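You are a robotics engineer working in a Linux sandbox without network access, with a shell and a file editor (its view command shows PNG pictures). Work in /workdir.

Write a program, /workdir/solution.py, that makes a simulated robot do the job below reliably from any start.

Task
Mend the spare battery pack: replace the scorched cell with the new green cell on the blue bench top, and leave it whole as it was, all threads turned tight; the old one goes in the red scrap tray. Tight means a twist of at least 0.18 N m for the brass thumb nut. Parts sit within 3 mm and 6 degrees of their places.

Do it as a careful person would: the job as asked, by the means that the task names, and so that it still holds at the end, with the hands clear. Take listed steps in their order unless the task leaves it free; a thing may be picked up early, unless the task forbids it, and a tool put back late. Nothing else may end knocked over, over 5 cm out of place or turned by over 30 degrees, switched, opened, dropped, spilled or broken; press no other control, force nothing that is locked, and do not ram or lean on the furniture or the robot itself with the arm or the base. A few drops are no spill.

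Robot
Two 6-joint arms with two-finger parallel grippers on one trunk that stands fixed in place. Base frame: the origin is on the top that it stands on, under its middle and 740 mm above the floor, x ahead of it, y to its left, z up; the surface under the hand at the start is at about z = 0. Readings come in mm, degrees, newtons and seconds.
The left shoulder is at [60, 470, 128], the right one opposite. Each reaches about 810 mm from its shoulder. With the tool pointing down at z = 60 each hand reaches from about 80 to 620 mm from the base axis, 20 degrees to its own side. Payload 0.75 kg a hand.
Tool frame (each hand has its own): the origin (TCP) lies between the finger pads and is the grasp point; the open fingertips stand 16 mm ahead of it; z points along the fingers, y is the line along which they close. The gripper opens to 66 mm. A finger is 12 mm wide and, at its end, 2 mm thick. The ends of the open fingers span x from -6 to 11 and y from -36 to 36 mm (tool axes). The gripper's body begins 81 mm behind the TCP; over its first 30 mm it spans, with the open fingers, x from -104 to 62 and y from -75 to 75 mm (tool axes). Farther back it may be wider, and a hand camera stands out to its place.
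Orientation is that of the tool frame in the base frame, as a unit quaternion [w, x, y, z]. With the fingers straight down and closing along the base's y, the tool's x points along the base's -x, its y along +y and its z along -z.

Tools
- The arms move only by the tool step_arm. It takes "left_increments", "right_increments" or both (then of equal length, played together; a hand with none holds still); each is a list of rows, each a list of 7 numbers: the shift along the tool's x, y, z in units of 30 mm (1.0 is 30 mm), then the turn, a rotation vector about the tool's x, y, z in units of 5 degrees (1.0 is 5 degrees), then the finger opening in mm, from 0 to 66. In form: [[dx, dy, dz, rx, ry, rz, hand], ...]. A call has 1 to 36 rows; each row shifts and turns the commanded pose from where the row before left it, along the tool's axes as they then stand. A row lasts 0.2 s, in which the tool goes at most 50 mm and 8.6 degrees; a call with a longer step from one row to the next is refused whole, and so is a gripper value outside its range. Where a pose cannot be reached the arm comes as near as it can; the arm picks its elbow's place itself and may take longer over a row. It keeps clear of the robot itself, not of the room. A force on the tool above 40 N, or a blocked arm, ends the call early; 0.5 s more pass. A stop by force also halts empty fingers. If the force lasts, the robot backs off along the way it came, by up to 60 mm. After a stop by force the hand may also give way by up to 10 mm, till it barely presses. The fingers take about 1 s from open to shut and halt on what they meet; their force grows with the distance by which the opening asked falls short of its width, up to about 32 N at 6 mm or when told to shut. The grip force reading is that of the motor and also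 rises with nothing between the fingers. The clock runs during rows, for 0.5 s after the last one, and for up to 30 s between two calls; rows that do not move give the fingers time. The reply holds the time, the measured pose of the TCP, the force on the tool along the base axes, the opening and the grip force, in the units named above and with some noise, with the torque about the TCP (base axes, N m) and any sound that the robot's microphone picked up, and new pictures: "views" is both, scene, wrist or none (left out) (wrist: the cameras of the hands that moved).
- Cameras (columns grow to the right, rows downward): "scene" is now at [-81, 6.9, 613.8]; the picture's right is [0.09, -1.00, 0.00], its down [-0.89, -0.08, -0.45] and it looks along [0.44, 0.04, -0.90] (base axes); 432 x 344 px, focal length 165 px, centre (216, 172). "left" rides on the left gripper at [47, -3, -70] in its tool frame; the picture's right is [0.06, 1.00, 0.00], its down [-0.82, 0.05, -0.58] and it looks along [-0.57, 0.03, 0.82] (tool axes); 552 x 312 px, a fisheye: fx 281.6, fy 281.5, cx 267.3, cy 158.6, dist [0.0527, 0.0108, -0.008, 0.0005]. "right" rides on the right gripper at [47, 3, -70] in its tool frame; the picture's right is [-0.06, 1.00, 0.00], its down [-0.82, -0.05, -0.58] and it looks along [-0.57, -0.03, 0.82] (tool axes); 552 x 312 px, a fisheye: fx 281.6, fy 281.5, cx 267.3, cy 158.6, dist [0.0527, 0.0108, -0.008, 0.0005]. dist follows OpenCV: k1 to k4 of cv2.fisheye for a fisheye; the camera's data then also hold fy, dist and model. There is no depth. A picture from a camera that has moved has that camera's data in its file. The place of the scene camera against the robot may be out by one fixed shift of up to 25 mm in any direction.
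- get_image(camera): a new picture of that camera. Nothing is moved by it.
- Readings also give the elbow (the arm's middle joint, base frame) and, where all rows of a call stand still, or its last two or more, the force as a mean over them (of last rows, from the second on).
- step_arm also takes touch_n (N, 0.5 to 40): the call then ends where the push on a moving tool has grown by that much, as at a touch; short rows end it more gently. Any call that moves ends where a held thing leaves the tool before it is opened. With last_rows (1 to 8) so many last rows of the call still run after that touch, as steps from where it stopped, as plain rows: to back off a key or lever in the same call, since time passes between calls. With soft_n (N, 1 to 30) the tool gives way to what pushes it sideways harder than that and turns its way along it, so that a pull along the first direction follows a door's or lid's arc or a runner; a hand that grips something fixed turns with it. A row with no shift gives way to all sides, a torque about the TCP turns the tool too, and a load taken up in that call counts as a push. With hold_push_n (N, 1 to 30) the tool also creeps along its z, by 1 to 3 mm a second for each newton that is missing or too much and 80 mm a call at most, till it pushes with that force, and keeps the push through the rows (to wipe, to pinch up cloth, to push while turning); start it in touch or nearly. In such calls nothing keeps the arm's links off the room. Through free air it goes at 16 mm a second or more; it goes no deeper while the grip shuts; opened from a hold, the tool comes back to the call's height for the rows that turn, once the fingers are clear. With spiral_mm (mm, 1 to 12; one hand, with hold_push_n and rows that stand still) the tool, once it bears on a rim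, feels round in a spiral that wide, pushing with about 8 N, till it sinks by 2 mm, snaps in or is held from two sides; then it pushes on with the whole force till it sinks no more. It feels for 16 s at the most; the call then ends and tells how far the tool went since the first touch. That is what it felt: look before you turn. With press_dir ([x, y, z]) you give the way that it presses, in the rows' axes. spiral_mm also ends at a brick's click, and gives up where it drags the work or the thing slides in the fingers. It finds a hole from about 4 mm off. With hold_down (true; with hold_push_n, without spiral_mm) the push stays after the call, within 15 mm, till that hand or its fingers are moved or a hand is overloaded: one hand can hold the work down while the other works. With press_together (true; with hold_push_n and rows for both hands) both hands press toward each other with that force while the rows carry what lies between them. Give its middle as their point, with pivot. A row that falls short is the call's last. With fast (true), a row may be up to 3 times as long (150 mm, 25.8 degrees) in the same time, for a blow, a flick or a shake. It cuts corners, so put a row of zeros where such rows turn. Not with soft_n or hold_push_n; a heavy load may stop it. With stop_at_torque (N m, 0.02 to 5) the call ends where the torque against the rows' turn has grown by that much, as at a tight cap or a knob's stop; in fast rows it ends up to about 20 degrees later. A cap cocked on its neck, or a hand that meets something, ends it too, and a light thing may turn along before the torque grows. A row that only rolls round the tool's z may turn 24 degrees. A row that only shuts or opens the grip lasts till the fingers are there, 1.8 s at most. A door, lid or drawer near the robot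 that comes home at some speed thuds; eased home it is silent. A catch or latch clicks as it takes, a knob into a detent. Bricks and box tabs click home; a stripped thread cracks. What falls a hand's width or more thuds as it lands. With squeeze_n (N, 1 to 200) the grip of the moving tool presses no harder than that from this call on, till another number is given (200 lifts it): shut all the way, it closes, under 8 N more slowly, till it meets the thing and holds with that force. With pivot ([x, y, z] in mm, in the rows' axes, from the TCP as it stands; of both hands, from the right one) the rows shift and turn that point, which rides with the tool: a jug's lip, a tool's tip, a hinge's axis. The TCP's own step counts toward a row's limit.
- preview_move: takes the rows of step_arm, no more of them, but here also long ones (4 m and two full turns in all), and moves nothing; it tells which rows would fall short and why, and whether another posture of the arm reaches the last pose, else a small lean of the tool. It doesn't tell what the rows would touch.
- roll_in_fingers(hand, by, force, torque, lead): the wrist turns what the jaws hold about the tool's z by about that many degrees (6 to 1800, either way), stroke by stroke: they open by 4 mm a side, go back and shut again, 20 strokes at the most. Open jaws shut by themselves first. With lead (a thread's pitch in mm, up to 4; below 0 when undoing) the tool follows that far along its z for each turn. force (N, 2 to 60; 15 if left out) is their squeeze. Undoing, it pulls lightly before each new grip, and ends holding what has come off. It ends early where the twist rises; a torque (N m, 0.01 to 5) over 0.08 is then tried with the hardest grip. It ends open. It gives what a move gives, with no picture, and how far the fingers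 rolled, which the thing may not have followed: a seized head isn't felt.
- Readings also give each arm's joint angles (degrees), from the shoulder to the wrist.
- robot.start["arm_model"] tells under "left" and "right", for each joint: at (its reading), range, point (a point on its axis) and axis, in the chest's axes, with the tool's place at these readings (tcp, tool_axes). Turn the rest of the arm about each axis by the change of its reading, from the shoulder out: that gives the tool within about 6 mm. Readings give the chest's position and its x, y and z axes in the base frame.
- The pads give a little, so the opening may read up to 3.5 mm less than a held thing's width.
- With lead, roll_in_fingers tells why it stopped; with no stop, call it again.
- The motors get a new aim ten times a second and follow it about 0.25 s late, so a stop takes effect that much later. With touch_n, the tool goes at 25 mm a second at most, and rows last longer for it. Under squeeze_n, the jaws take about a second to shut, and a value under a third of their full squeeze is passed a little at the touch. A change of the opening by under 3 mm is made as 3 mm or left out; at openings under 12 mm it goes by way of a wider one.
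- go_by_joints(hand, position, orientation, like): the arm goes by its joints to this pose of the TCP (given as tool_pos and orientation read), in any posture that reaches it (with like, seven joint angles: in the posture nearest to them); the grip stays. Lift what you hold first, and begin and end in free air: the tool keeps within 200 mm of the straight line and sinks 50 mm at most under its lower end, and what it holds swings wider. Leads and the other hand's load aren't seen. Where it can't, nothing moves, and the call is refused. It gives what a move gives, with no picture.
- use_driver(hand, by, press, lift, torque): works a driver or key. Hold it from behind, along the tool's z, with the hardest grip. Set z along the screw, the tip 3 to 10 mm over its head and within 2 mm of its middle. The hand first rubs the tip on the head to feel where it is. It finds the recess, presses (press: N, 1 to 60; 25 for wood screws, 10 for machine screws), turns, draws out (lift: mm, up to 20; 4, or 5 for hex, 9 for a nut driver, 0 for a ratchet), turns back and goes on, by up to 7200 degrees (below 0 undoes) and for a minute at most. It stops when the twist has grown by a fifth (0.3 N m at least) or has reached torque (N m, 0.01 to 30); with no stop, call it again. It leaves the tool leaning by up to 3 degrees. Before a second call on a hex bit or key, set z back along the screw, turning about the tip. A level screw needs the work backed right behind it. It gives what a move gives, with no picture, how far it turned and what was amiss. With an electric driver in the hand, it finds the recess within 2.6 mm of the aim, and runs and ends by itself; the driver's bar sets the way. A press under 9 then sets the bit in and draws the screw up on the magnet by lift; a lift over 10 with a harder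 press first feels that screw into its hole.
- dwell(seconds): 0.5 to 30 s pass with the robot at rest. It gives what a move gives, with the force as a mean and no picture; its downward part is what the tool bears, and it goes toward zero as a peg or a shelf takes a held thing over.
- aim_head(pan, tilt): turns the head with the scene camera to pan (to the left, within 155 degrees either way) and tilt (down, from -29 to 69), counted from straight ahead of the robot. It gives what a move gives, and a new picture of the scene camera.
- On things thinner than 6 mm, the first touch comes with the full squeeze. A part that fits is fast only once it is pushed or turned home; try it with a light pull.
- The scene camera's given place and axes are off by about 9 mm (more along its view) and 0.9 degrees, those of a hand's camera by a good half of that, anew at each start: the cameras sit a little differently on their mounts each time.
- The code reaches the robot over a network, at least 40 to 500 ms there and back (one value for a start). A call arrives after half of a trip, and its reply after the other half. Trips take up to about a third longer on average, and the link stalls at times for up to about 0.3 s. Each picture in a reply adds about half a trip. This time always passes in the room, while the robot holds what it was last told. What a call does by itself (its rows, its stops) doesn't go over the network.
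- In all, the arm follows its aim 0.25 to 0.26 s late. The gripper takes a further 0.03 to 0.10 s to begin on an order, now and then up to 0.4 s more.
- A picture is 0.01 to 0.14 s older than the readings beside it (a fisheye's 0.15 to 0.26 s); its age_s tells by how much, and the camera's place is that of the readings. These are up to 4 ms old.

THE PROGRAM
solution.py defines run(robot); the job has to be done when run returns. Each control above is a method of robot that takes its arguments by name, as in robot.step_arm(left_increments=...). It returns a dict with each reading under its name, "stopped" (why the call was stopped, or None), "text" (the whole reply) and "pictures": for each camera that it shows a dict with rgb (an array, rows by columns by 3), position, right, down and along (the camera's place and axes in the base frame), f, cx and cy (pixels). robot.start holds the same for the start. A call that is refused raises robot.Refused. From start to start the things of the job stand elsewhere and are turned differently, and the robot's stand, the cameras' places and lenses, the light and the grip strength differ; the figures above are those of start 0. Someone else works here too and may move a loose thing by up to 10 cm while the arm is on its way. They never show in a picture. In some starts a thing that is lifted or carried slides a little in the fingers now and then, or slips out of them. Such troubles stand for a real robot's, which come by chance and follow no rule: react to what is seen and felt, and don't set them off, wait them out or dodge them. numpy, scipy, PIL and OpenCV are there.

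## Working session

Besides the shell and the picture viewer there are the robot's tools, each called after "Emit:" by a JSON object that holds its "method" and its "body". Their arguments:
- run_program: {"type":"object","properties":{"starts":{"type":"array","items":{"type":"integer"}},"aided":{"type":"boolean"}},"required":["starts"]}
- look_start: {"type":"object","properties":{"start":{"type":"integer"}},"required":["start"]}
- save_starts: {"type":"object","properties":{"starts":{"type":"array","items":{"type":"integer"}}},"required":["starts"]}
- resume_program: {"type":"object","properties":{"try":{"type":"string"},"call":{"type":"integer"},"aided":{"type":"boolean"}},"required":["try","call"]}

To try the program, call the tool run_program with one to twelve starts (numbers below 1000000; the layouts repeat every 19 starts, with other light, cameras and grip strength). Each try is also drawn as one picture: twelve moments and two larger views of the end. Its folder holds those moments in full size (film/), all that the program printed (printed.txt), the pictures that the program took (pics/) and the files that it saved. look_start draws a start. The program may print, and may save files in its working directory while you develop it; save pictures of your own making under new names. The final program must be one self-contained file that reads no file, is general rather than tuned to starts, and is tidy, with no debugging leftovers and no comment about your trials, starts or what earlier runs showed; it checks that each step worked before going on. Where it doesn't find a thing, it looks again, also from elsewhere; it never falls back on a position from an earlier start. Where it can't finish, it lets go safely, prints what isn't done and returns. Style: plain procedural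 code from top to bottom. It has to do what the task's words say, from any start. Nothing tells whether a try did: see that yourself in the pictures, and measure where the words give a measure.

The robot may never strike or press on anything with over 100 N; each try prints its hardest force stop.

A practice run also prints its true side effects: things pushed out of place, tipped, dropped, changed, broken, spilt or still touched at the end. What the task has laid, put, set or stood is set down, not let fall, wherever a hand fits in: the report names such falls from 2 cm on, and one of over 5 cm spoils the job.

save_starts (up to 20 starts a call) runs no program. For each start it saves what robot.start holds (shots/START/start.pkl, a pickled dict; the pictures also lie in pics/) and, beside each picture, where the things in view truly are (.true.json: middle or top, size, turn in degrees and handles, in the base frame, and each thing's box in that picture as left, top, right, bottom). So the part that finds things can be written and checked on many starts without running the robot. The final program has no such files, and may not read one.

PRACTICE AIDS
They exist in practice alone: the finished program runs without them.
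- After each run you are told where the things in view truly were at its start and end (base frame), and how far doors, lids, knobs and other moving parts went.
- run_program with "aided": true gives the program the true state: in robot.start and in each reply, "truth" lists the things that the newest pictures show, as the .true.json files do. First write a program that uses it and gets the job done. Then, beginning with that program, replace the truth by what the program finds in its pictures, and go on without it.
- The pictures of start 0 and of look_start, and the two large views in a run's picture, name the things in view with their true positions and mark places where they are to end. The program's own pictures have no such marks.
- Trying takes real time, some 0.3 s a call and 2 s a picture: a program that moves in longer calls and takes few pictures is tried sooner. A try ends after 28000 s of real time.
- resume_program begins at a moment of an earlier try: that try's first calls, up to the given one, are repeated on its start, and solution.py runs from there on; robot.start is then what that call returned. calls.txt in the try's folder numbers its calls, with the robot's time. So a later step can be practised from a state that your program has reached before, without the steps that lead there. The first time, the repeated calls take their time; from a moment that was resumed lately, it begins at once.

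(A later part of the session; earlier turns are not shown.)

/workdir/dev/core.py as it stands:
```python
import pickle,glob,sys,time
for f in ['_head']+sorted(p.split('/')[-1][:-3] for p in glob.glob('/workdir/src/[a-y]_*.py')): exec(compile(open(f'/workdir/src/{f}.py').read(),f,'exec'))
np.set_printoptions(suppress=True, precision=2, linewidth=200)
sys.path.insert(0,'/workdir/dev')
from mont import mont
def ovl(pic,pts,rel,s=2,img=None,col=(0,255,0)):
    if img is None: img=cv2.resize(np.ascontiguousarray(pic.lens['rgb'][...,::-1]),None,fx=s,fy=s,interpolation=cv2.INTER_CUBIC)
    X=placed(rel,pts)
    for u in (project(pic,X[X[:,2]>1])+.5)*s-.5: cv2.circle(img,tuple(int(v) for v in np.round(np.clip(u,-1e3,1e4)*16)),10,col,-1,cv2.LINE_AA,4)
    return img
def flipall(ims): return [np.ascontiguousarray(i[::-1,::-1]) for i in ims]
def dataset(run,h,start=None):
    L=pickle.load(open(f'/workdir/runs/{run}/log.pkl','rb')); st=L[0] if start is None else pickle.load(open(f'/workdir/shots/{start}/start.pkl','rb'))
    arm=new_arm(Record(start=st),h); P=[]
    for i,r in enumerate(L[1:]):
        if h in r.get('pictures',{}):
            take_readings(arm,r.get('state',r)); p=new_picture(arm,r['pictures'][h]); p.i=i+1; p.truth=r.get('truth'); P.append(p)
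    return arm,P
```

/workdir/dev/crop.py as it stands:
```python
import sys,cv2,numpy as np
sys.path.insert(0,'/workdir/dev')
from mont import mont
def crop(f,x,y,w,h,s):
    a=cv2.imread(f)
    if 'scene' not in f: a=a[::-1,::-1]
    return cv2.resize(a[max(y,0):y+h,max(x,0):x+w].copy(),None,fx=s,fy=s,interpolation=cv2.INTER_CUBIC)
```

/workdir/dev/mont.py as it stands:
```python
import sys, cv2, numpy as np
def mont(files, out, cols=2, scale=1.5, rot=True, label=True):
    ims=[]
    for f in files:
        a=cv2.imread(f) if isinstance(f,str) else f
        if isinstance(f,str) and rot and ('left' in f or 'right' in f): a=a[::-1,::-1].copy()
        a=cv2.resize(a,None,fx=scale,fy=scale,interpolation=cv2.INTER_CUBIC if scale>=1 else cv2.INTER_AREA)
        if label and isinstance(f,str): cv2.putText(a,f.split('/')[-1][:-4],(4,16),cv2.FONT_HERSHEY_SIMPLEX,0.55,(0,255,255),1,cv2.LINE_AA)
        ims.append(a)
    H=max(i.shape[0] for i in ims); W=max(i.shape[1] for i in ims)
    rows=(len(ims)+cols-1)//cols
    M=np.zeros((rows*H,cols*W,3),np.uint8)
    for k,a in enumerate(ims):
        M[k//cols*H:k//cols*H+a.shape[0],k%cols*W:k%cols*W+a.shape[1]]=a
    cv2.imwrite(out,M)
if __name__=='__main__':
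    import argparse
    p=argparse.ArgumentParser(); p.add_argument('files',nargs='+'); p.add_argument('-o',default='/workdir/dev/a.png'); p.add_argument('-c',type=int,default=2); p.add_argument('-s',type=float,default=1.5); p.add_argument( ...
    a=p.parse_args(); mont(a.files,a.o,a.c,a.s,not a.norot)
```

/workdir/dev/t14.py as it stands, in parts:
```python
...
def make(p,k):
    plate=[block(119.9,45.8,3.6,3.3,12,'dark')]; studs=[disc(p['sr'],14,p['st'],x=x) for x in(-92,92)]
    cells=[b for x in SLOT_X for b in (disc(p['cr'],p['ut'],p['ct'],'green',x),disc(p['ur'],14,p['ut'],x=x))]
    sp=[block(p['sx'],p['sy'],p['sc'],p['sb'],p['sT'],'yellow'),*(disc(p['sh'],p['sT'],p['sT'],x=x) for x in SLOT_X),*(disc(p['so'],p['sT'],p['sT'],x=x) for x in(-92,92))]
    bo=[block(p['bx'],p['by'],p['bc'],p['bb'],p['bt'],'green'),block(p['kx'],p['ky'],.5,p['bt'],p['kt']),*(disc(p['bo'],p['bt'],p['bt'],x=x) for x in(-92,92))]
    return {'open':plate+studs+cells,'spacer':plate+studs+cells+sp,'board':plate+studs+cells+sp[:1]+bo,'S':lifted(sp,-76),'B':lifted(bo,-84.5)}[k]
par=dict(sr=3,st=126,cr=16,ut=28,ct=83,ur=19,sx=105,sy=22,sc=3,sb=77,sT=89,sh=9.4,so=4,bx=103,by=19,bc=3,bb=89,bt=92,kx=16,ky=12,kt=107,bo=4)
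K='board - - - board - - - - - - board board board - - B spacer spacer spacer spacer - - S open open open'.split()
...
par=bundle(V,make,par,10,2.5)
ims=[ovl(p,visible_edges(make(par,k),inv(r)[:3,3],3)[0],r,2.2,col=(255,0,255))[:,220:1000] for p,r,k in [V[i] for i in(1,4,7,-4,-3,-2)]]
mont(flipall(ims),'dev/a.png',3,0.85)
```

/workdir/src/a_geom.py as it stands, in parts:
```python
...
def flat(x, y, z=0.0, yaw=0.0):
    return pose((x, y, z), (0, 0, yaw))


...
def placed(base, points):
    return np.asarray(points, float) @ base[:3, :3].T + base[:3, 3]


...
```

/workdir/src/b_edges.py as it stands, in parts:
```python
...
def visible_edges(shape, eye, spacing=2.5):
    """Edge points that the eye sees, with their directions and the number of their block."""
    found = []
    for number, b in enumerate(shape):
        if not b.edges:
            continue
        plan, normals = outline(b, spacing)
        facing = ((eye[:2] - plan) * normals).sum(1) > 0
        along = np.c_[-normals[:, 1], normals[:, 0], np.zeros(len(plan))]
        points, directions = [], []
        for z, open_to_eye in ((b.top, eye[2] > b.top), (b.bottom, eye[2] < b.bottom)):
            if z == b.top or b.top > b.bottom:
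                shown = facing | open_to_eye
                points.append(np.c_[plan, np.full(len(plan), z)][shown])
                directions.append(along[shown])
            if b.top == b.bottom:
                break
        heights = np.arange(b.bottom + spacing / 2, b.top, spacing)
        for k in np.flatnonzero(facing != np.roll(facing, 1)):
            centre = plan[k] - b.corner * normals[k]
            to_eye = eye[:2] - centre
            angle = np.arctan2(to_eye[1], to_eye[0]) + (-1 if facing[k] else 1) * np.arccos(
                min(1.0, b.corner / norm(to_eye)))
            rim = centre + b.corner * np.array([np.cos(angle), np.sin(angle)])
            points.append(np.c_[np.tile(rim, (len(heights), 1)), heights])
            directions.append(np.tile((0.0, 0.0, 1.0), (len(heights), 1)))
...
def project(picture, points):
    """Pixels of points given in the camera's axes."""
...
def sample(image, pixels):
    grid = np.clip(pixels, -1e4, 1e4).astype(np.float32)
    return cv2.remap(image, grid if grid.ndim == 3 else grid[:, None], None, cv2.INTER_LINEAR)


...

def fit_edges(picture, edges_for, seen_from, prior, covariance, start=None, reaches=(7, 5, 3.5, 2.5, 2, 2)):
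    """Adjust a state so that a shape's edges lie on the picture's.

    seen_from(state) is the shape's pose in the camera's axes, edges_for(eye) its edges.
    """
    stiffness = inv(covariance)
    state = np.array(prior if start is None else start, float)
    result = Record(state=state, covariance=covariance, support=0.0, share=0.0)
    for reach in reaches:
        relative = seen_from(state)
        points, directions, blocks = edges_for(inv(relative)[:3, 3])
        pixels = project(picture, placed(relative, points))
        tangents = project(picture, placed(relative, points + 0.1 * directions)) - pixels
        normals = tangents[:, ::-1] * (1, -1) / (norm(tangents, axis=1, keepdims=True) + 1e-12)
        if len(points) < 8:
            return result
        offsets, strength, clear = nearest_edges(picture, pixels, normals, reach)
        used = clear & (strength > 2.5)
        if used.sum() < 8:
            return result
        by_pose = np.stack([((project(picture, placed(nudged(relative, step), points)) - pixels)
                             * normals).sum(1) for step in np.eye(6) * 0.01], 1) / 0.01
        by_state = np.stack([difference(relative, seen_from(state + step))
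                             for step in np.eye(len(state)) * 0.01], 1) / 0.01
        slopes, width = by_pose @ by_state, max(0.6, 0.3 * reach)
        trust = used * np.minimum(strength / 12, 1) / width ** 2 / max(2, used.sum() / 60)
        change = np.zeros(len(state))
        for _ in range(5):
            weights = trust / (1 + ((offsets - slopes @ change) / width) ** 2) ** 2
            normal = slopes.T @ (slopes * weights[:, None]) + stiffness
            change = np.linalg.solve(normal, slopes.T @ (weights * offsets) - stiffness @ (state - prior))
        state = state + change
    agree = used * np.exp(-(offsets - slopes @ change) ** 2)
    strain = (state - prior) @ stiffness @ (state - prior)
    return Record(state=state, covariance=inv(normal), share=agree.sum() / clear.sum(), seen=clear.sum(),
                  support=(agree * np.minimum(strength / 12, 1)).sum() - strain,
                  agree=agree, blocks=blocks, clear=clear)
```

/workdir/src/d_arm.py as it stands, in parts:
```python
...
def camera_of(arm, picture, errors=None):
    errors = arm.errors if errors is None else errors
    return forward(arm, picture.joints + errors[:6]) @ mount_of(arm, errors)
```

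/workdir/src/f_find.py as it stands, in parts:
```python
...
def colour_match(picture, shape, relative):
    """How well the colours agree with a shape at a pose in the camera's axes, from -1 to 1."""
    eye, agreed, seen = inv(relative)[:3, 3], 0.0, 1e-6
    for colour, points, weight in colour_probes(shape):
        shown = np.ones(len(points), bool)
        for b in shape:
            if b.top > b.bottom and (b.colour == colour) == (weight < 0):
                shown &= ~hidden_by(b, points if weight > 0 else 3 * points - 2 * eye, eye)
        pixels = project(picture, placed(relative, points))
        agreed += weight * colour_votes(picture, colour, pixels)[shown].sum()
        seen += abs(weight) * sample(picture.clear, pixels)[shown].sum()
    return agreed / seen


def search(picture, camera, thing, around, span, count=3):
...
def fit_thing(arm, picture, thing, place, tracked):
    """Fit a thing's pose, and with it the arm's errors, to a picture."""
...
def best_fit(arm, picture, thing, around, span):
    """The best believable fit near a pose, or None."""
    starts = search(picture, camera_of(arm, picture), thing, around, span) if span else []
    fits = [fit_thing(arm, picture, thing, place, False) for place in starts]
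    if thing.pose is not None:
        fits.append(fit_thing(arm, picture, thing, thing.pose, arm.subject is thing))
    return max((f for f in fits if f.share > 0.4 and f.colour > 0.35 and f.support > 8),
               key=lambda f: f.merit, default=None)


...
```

View /workdir/dev/a.png

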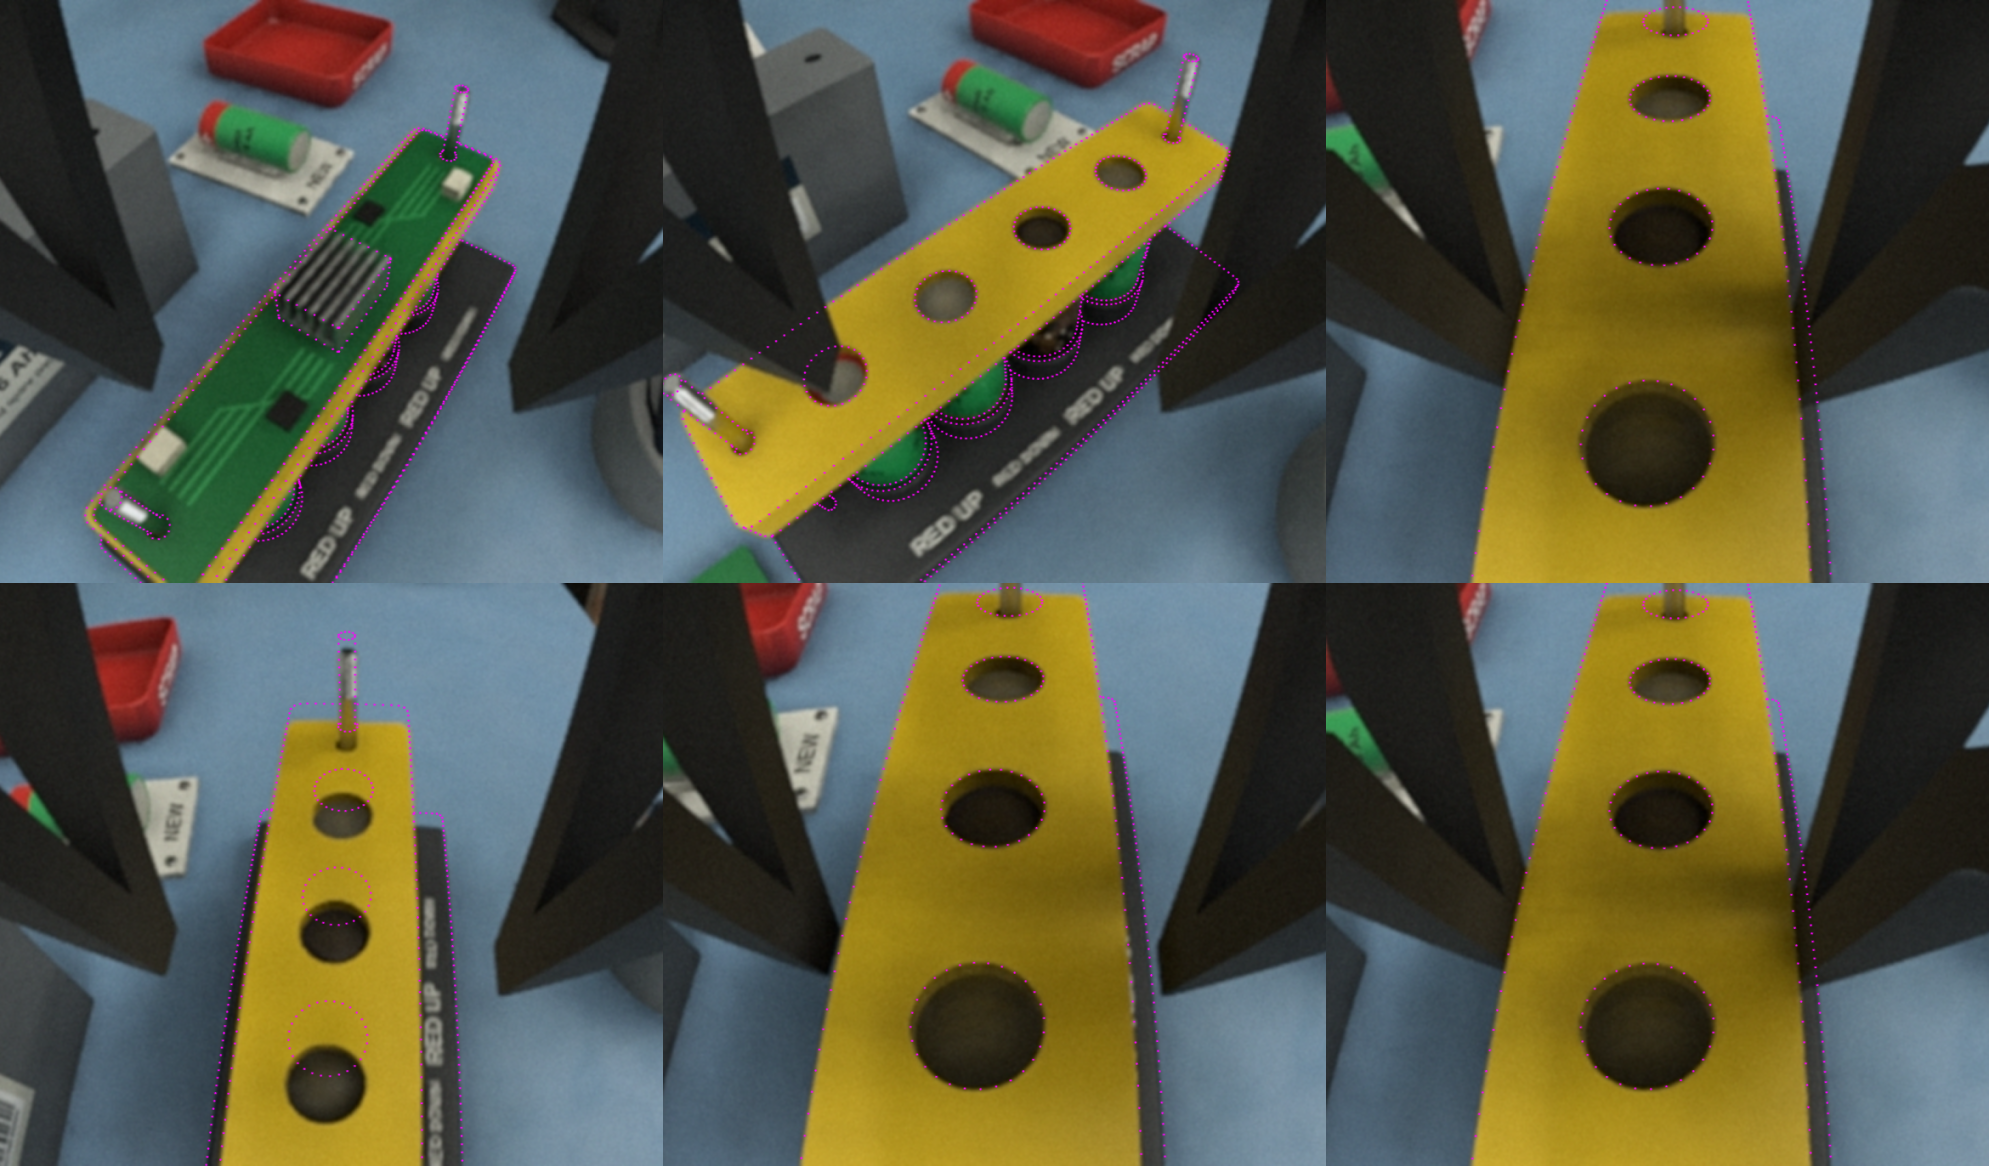

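```bash
cd /workdir; rm dev/a.png; python3 - <<'E'
p='src/b_edges.py'; s=open(p).read()
s=s.replace('''        points, directions = [], []
        for z, open_to_eye in ((b.top, eye[2] > b.top), (b.bottom, eye[2] < b.bottom)):
            if z == b.top or b.top > b.bottom:
                shown = facing | open_to_eye
                points.append(np.c_[plan, np.full(len(plan), z)][shown])
                directions.append(along[shown])
            if b.top == b.bottom:
                break
''','''        rims = [(b.top, facing != (eye[2] > b.top)), (b.bottom, facing != (eye[2] < b.bottom))]
        if b.top == b.bottom:
            rims = [(b.top, np.ones(len(plan), bool))]
        points = [np.c_[plan, np.full(len(plan), z)][shown] for z, shown in rims]
        directions = [along[shown] for _, shown in rims]
''')
s=s.replace('"""Edge points that the eye sees, with','"""Points on the outlines and marks that the eye sees, with')
s=s.replace('''def fit_edges(''','''def edge_pixels(picture, relative, points, directions):
    """Where edge points fall in the picture, and the directions across them there."""
    pixels = project(picture, placed(relative, points))
    tangents = project(picture, placed(relative, points + 0.1 * directions)) - pixels
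    return pixels, tangents[:, ::-1] * (1, -1) / (norm(tangents, axis=1, keepdims=True) + 1e-12)


def slide_to_edges(picture, shape, relative):
    """The shift along a long shape's x that best brings its crosswise edges onto the picture's."""
    points, directions, _ = visible_edges(shape, inv(relative)[:3, 3])
    crosswise = abs(directions[:, 0]) < 0.7
    shifts, scores = np.arange(-60, 60.1, 1.0), []
    for shift in shifts:
        pixels, normals = edge_pixels(picture, relative, points[crosswise] + (shift, 0, 0), directions[crosswise])
        step = norm(sample(picture.rgb, pixels + 1.5 * normals) - sample(picture.rgb, pixels - 1.5 * normals), axis=2)
        scores.append(((np.minimum(step / 25, 1) - 0.5) * sample(picture.clear, pixels)).sum())
    return shifts[np.argmax(scores)]


def fit_edges(''')
s=s.replace('''        pixels = project(picture, placed(relative, points))
        tangents = project(picture, placed(relative, points + 0.1 * directions)) - pixels
        normals = tangents[:, ::-1] * (1, -1) / (norm(tangents, axis=1, keepdims=True) + 1e-12)
        if len(points) < 8:
            return result
''','''        if len(points) < 8:
            return result
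        pixels, normals = edge_pixels(picture, relative, points, directions)
''')
s=s.replace('''    agree = used * np.exp(-(offsets - slopes @ change) ** 2)
    strain = (state - prior) @ stiffness @ (state - prior)
    return Record(state=state, covariance=inv(normal), share=agree.sum() / clear.sum(), seen=clear.sum(),
                  support=(agree * np.minimum(strength / 12, 1)).sum() - strain,
                  agree=agree, blocks=blocks, clear=clear)''','''    agree = used * np.exp(-((offsets - slopes @ change) / 1.3) ** 2) * np.minimum(strength / 6, 1)
    crosswise = clear & (abs(directions[:, 0]) < 0.7)
    share = min(agree.sum() / clear.sum(), (agree[crosswise].sum() + 2) / (crosswise.sum() + 2))
    strain = (state - prior) @ stiffness @ (state - prior)
    return Record(state=state, covariance=inv(normal), share=share, support=share * agree.sum() - strain,
                  agree=agree, blocks=blocks, clear=clear)''')
open(p,'w').write(s)
p='src/f_find.py'; s=open(p).read()
s=s.replace('''    if thing.pose is not None:
        fits.append(''','''    if fits and thing.turns:
        first = max(fits, key=lambda f: f.merit)
        shift = slide_to_edges(picture, thing.shape, inv(camera_of(arm, picture, first.state)) @ first.pose)
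        fits.append(fit_thing(arm, picture, thing, first.pose @ flat(shift, 0), False))
    if thing.pose is not None:
        fits.append(''')
s=s.replace('''    return max((f for f in fits''','''    if DEBUG: print('   ',[(round(f.share,2),round(f.colour,2),round(f.support)) for f in fits])
    return max((f for f in fits''')
open(p,'w').write(s)
E
echo "DEBUG=False" >> dev/core.py
sed -i "s/disc(p\['cr'\],p\['ut'\],p\['ct'\],'green',x),disc(p\['ur'\],14,p\['ut'\],x=x))\]/disc(p['cr'],p['ut'],p['ct'],None,x),disc(p['ur'],14,p['ut'],x=x,edges=False))]/; s/'open':plate+studs+cells,/'open':plate+studs+cells+[disc(p['cm'],p['ct'],p['ct'],x=x) for x in(-60,20)]+[disc(p['cn'],p['cN'],p['cN'],x=x) for x in(60,-20)],/; s/^par=dict(/par=dict(cm=13.5,cn=7,cN=84.5,/; s/for i in(1,4,7,-4,-3,-2)/for i in(3,-7,-6,-3,-2,-1)/; s/^K=/DEBUG=True\nK=/" dev/t14.py; python3 dev/t14.py
```

```text
27 27
    [(np.float64(0.7), np.float32(0.84), 343), (np.float64(0.28), np.float32(0.67), 105), (np.float64(0.33), np.float32(0.73), 99), (np.float64(0.71), np.float32(0.84), 348)]
209 board [170.57  51.51   0.01] 84.0 sh 0.71 col 0.84 sup 348
    [(np.float64(0.71), np.float32(0.86), 342), (np.float64(0.25), np.float32(0.67), 90), (np.float64(0.33), np.float32(0.77), 100), (np.float64(0.71), np.float32(0.86), 342)]
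225 board [170.19  51.66   0.02] 84.0 sh 0.71 col 0.86 sup 342
    [(np.float64(0.7), np.float32(0.84), 337), (np.float64(0.26), np.float32(0.64), 94), (np.float64(0.36), np.float32(0.7), 110), (np.float64(0.69), np.float32(0.84), 334)]
253 board [170.35  52.     0.  ] 84.0 sh 0.70 col 0.84 sup 337
    [(np.float64(0.62), np.float32(0.85), 210), (np.float64(0.34), np.float32(0.62), 77), (np.float64(0.22), np.float32(0.64), 56), (np.float64(0.63), np.float32(0.85), 215)]
262 board [171.49  50.88   0.03] 83.9 sh 0.63 col 0.85 sup 215
    [(np.float64(0.64), np.float32(0.83), 122), (np.float64(0.64), np.float32(0.83), 123)]
264 board [170.74  50.73  -0.  ] 83.8 sh 0.64 col 0.83 sup 123
    [(np.float64(0.79), np.float32(0.83), 140), (np.float64(0.29), np.float32(0.32), 21), (np.float64(0.26), np.float32(0.57), 27), (np.float64(0.8), np.float32(0.83), 142)]
281 B [187.64 288.19   0.21] 83.6 sh 0.80 col 0.83 sup 142
    [(np.float64(0.79), np.float32(0.9), 379), (np.float64(0.22), np.float32(0.78), 55), (np.float64(0.26), np.float32(0.55), 64), (np.float64(0.79), np.float32(0.9), 380)]
284 spacer [170.47  51.69   0.02] 84.0 sh 0.79 col 0.90 sup 380
    [(np.float64(0.86), np.float32(0.75), 307), (np.float64(0.31), np.float32(0.57), 80), (np.float64(0.19), np.float32(0.68), 40), (np.float64(0.85), np.float32(0.75), 304)]
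290 spacer [170.92  51.16   0.03] 83.8 sh 0.86 col 0.75 sup 307
    [(np.float64(0.92), np.float32(0.95), 252), (np.float64(0.21), np.float32(0.87), 34), (np.float64(0.16), np.float32(0.9), 22), (np.float64(0.92), np.float32(0.95), 253)]
296 spacer [170.99  51.81   0.1 ] 83.9 sh 0.92 col 0.95 sup 253
    [(np.float64(0.94), np.float32(0.89), 230), (np.float64(0.19), np.float32(0.78), 24), (np.float64(0.23), np.float32(0.78), 24), (np.float64(0.94), np.float32(0.89), 231)]
298 spacer [170.34  52.1    0.07] 84.0 sh 0.94 col 0.89 sup 231
    [(np.float64(0.88), np.float32(0.98), 178), (np.float64(0.17), np.float32(0.68), 12), (np.float64(0.19), np.float32(0.89), 12), (np.float64(0.89), np.float32(0.98), 185)]
315 S [ 97.63 262.61   0.27] 83.7 sh 0.89 col 0.98 sup 185
    [(np.float64(0.74), np.float32(0.88), 327), (np.float64(0.16), np.float32(0.31), 18), (np.float64(0.22), np.float32(0.26), 38), (np.float64(0.74), np.float32(0.88), 327)]
318 open [170.28  49.62  -0.01] 84.5 sh 0.74 col 0.88 sup 327
    [(np.float64(0.78), np.float32(0.92), 483), (np.float64(0.23), np.float32(0.26), 26), (np.float64(0.36), np.float32(0.67), 95), (np.float64(0.79), np.float32(0.92), 488)]
320 open [169.88  52.02   0.  ] 82.9 sh 0.79 col 0.92 sup 488
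    [(np.float64(0.28), np.float32(0.75), 76), (np.float64(0.26), np.float32(0.52), 40), (np.float64(0.35), np.float32(0.72), 91), (np.float64(0.77), np.float32(0.76), 390)]
322 open [170.9   51.19   0.05] 83.4 sh 0.77 col 0.76 sup 390
share 0.839 {'cm': '12.97+-0.10', 'cn': '7.04+-0.12', 'cN': '84.14+-0.43', 'sr': '2.62+-0.08', 'st': '126.15+-0.37', 'cr': '16.04+-0.07', 'ut': '28.41+-0.45', 'ct': '83.38+-0.34', 'ur': '19.00+-2.50', 'sx': '105.08+-0.18', 'sy': '21.96+-0.06', 'sc': '4.69+-0.66', 'sb': '76.17+-0.44', 'sT': '89.44+-0.29', 'sh': '9.30+-0.04', 'so': '3.49+-0.21', 'bx': '102.76+-0.21', 'by': '18.86+-0.08', 'bc': '3.43+-0.88', 'bb': '90.79+-0.59', 'bt': '91.01+-0.32', 'kx': '15.55+-0.19', 'ky': '11.99+-0.11', 'kt': '107.28+-0.51', 'bo': '3.64+-0.18'}
```

```bash
cd /workdir; ls runs/015_start0/pics | grep png | tr '\n' ' '; cat > dev/t9.py <<'E'
import sys,glob; sys.path.insert(0,'/workdir/dev')
from crop import *
R='runs/009_start0/pics/'
ims=[crop(R+'065_left.png',210,120,130,130,3.6),crop(R+'134_left.png',210,120,130,130,3.6),crop(R+'086_left.png',220,160,130,130,3.6),crop(R+'098_left.png',210,120,130,130,3.6),crop(R+'150_left.png',220,0,130,130,3.6),crop(R+'161_right.png',180,60,130,130,3.6),crop('runs/018_start0/pics/058_left.png',210,120,130,130,3.6),crop('runs/018_start0/pics/157_left.png',210,120,130,130,3.6)]
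mont(ims,'dev/a.png',4,1)
E
python3 dev/t9.py
```

```text
066_left.png 069_left.png 220_left.png 228_left.png 
```

View /workdir/dev/a.png

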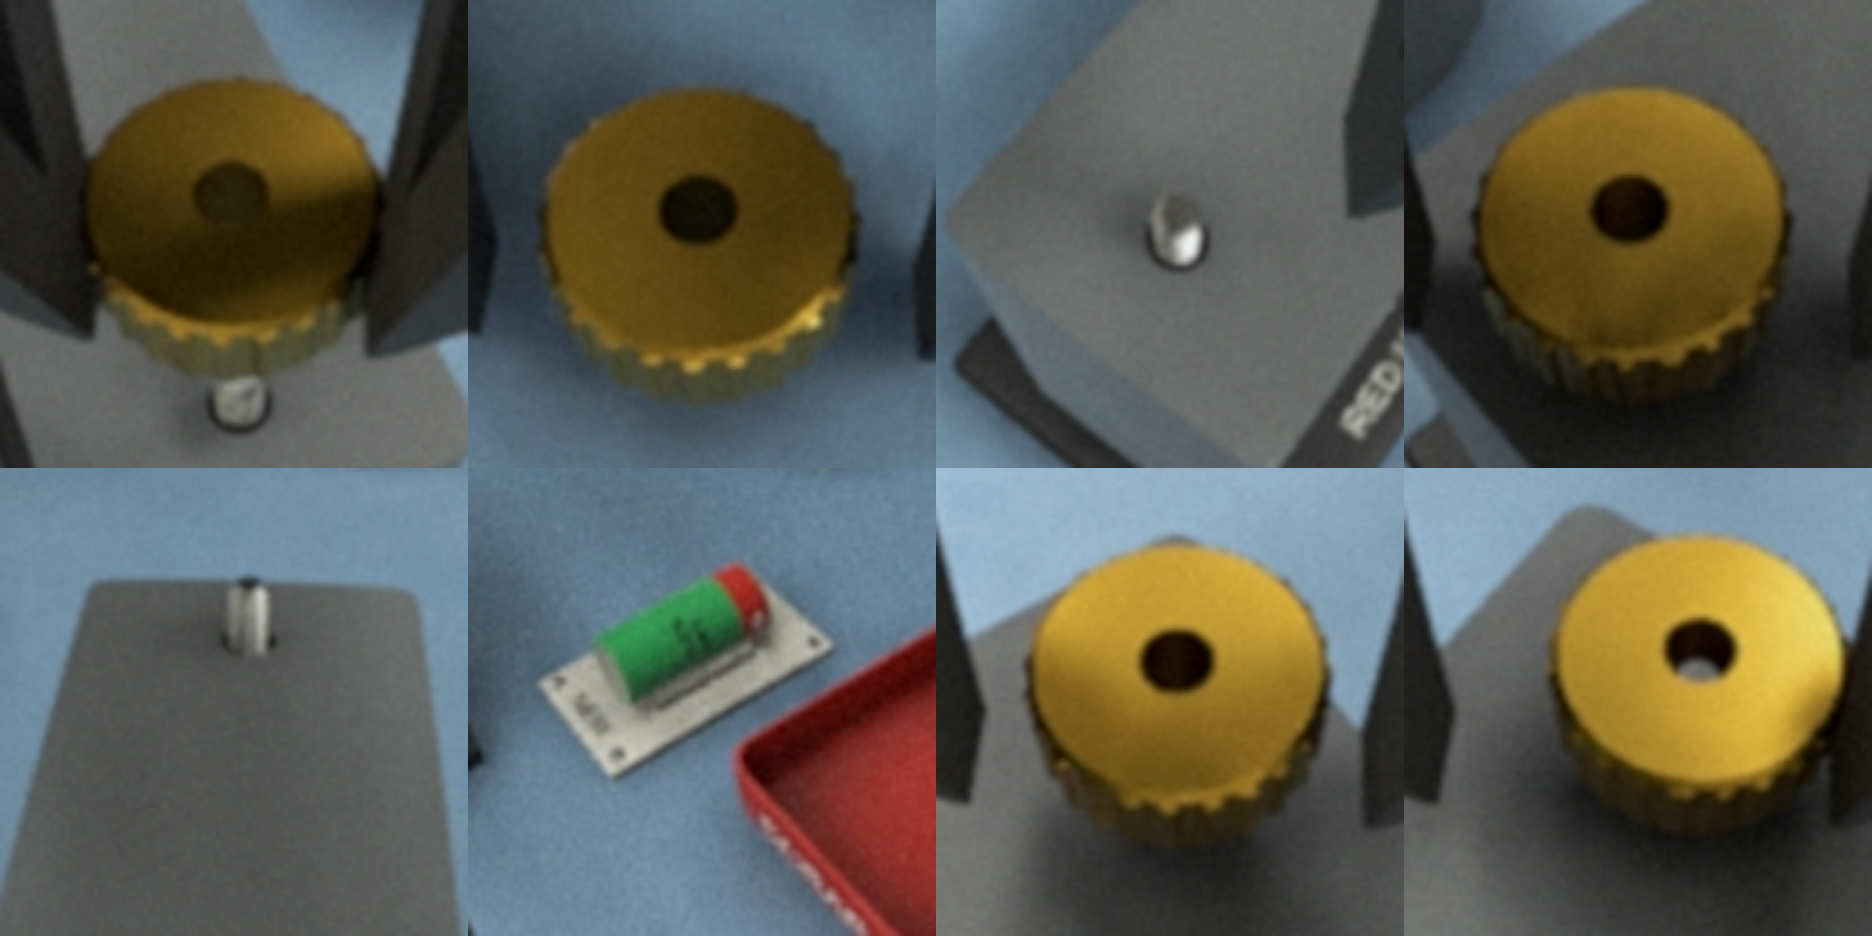

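```bash
cd /workdir; tail -32 runs/018_start0/printed.txt | cut -c1-190; python3 - <<'E'
import pickle,numpy as np,json
L=pickle.load(open('/workdir/runs/018_start0/log.pkl','rb'))
for r in L:
    if r.get('stopped'): print(r['stopped'],'|',[l for l in r['text'].split('\n') if not l.startswith(('left_','right_','chest','time_s'))])
for i,r in enumerate(L):
    if r.get('call',('',))[0]=='go_by_joints': print(r['call'], r['text'][:200]); break
c=json.load(open('/workdir/start0/pics/000_scene.json'))
for u,v in((120,58),(226,54),(143,134)):
    d=np.array(c['right'])*(u-216)/165+np.array(c['down'])*(v-172)/165+c['along']; z=265 if v<100 else 0
    print(c['position']+d*(z-c['position'][2])/d[2])
E
grep -h "def hop" -A8 dev/e*.py solution.py | head -30
```

```text
left_grasp_force: 22.8
left_joint angles: [70.2, 1.3, 0.0, 106.4, -1.6, 71.9, -153.0]
left_elbow: [83.0, 407.0, 427.0]
right_tool_pos: [198.5, -329.9, 258.6]
right_orientation: [0.004, -0.5, 0.866, 0.005]
right_ft_force: [-0.6, 0.4, -0.2]
right_torque: [0.02, 0.0, -0.03]
right_gripper_width: 65.9
right_grasp_force: 0.1
right_joint angles: [44.9, -30.8, 0.0, 112.7, 0.4, 97.5, -15.1]
right_elbow: [-12.0, -541.8, 415.9]
left joints allow a turn about the tool's z of: [20.0, -320.0]
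chest position: [-0.0, 0.2, 127.9]
chest axes: [[1.0, 0.0, 0.0], [0.0, 1.0, 0.0], [0.0, 0.0, 1.0]]
head pan, tilt: [5.0, 63.6]
stopped in row 14 (left hand): the torque grew by the amount asked; the commanded pose is now the measured one
hold 23 [ 185.2  142.4  137.4] -152.9 [0.6, -0.7, 0.6] [0.13, -0.07, -0.02] 24.4 None [([175.0, 52.0, 63.0], -96.0, 0)] [([184.0, 144.0, 124.0], 165.0, 0)]
tight 24 [ 185.2  142.4  137.4] -153.8 [0.2, -2.8, 0.8] [0.19, 0.04, 0.23] 24.4 None [([175.0, 52.0, 63.0], -96.0, 0)] [([184.0, 144.0, 124.0], 164.0, 0)]
tight 25 [ 185.2  142.3  137.4] -157.1 [0.8, -3.6, 2.9] [0.28, -0.1, 0.21] 24.4 None [([175.0, 52.0, 63.0], -96.0, 0)] [([184.0, 144.0, 124.0], 161.0, 0)]
tight 26 [ 185.1  142.3  137.3] -159.1 [0.0, -2.0, 0.0] [-0.12, 0.2, 0.24] 24.4 None [([175.0, 52.0, 63.0], -96.0, 0)] [([184.0, 144.0, 124.0], 159.0, 0)]
tight 27 [ 185.1  142.2  137.4] -161.9 [-1.2, 0.2, -0.4] [-0.2, 0.05, 0.33] 24.4 None [([175.0, 52.0, 63.0], -96.0, 0)] [([184.0, 144.0, 124.0], 156.0, 0)]
tight 28 [ 185.3  141.8  137.3] -164.9 [-0.4, -2.6, -0.1] [0.03, -0.07, 0.33] 24.4 None [([175.0, 52.0, 63.0], -96.0, 0)] [([184.0, 144.0, 124.0], 155.0, 0)]
tight 29 [ 185.4  140.7  137.3] -169.4 [1.9, -2.4, -0.3] [-0.05, -0.14, 0.17] 24.4 None [([175.0, 52.0, 63.0], -96.0, 0)] [([184.0, 144.0, 124.0], 154.0, 0)]
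tight 30 [ 185.5  140.2  137.3] -172.1 [1.1, -2.6, 0.4] [-0.05, -0.07, 0.16] 24.1 None [([175.0, 52.0, 63.0], -96.0, 0)] [([184.0, 144.0, 124.0], 154.0, 0)]
tight 31 [ 185.6  139.8  137.3] -173.8 [0.9, -3.2, 0.9] [-0.19, 0.01, 0.19] 24.1 None [([175.0, 52.0, 63.0], -96.0, 0)] [([184.0, 144.0, 124.0], 154.0, 0)]
tight 32 [ 185.6  139.8  137.3] -173.9 [0.8, -3.0, 0.7] [-0.3, 0.0, 0.18] 24.1 None [([175.0, 52.0, 63.0], -96.0, 0)] [([184.0, 144.0, 124.0], 154.0, 0)]
tight 33 [ 185.5  139.6  137.5] -174.2 [2.7, -2.6, 0.5] [-0.31, 0.12, 0.15] 24.1 None [([175.0, 52.0, 63.0], -96.0, 0)] [([184.0, 144.0, 124.0], 154.0, 0)]
tight 34 [ 185.4  139.5  137.4] -174.2 [2.8, -3.1, -0.4] [-0.34, 0.23, 0.15] 24.1 None [([175.0, 52.0, 63.0], -96.0, 0)] [([184.0, 144.0, 124.0], 154.0, 0)]
tight 35 [ 185.3  139.6  137.6] -174.2 [3.1, -1.7, -0.2] [-0.37, 0.32, 0.13] 24.1 None [([175.0, 52.0, 63.0], -96.0, 0)] [([184.0, 144.0, 124.0], 154.0, 0)]
tight 36 [ 185.2  139.5  137.6] -174.3 [2.9, -1.5, 0.0] [-0.33, 0.16, 0.13] 24.1 None [([175.0, 52.0, 63.0], -96.0, 0)] [([184.0, 144.0, 124.0], 154.0, 0)]
tight 37 [ 185.1  139.5  137.3] -174.3 [3.6, -2.4, 0.2] [-0.27, 0.1, 0.15] 24.1 None [([175.0, 52.0, 63.0], -96.0, 0)] [([184.0, 144.0, 124.0], 153.0, 0)]
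open 38 [ 179.9  137.9  137.3] -175.3 [1.1, -2.7, 0.2] [-0.04, -0.04, 0.0] 36.3 None [([175.0, 52.0, 63.0], -96.0, 0)] [([184.0, 144.0, 124.0], 153.0, 0)]
stopped in row 14 (left hand): the torque grew by the amount asked; the commanded pose is now the measured one | ["left joints allow a turn about the tool's z of: [20.0, -320.0]", 'head pan, tilt: [5.0, 63.6]', 'stopped in row 14 (left hand): the torque grew by the amount asked; the commanded pose is now the measured one']
[518.12071617 405.99792643 265.        ]
[576.25101122  27.58596251 265.        ]
[391.76180163 392.11599642   0.        ]
```

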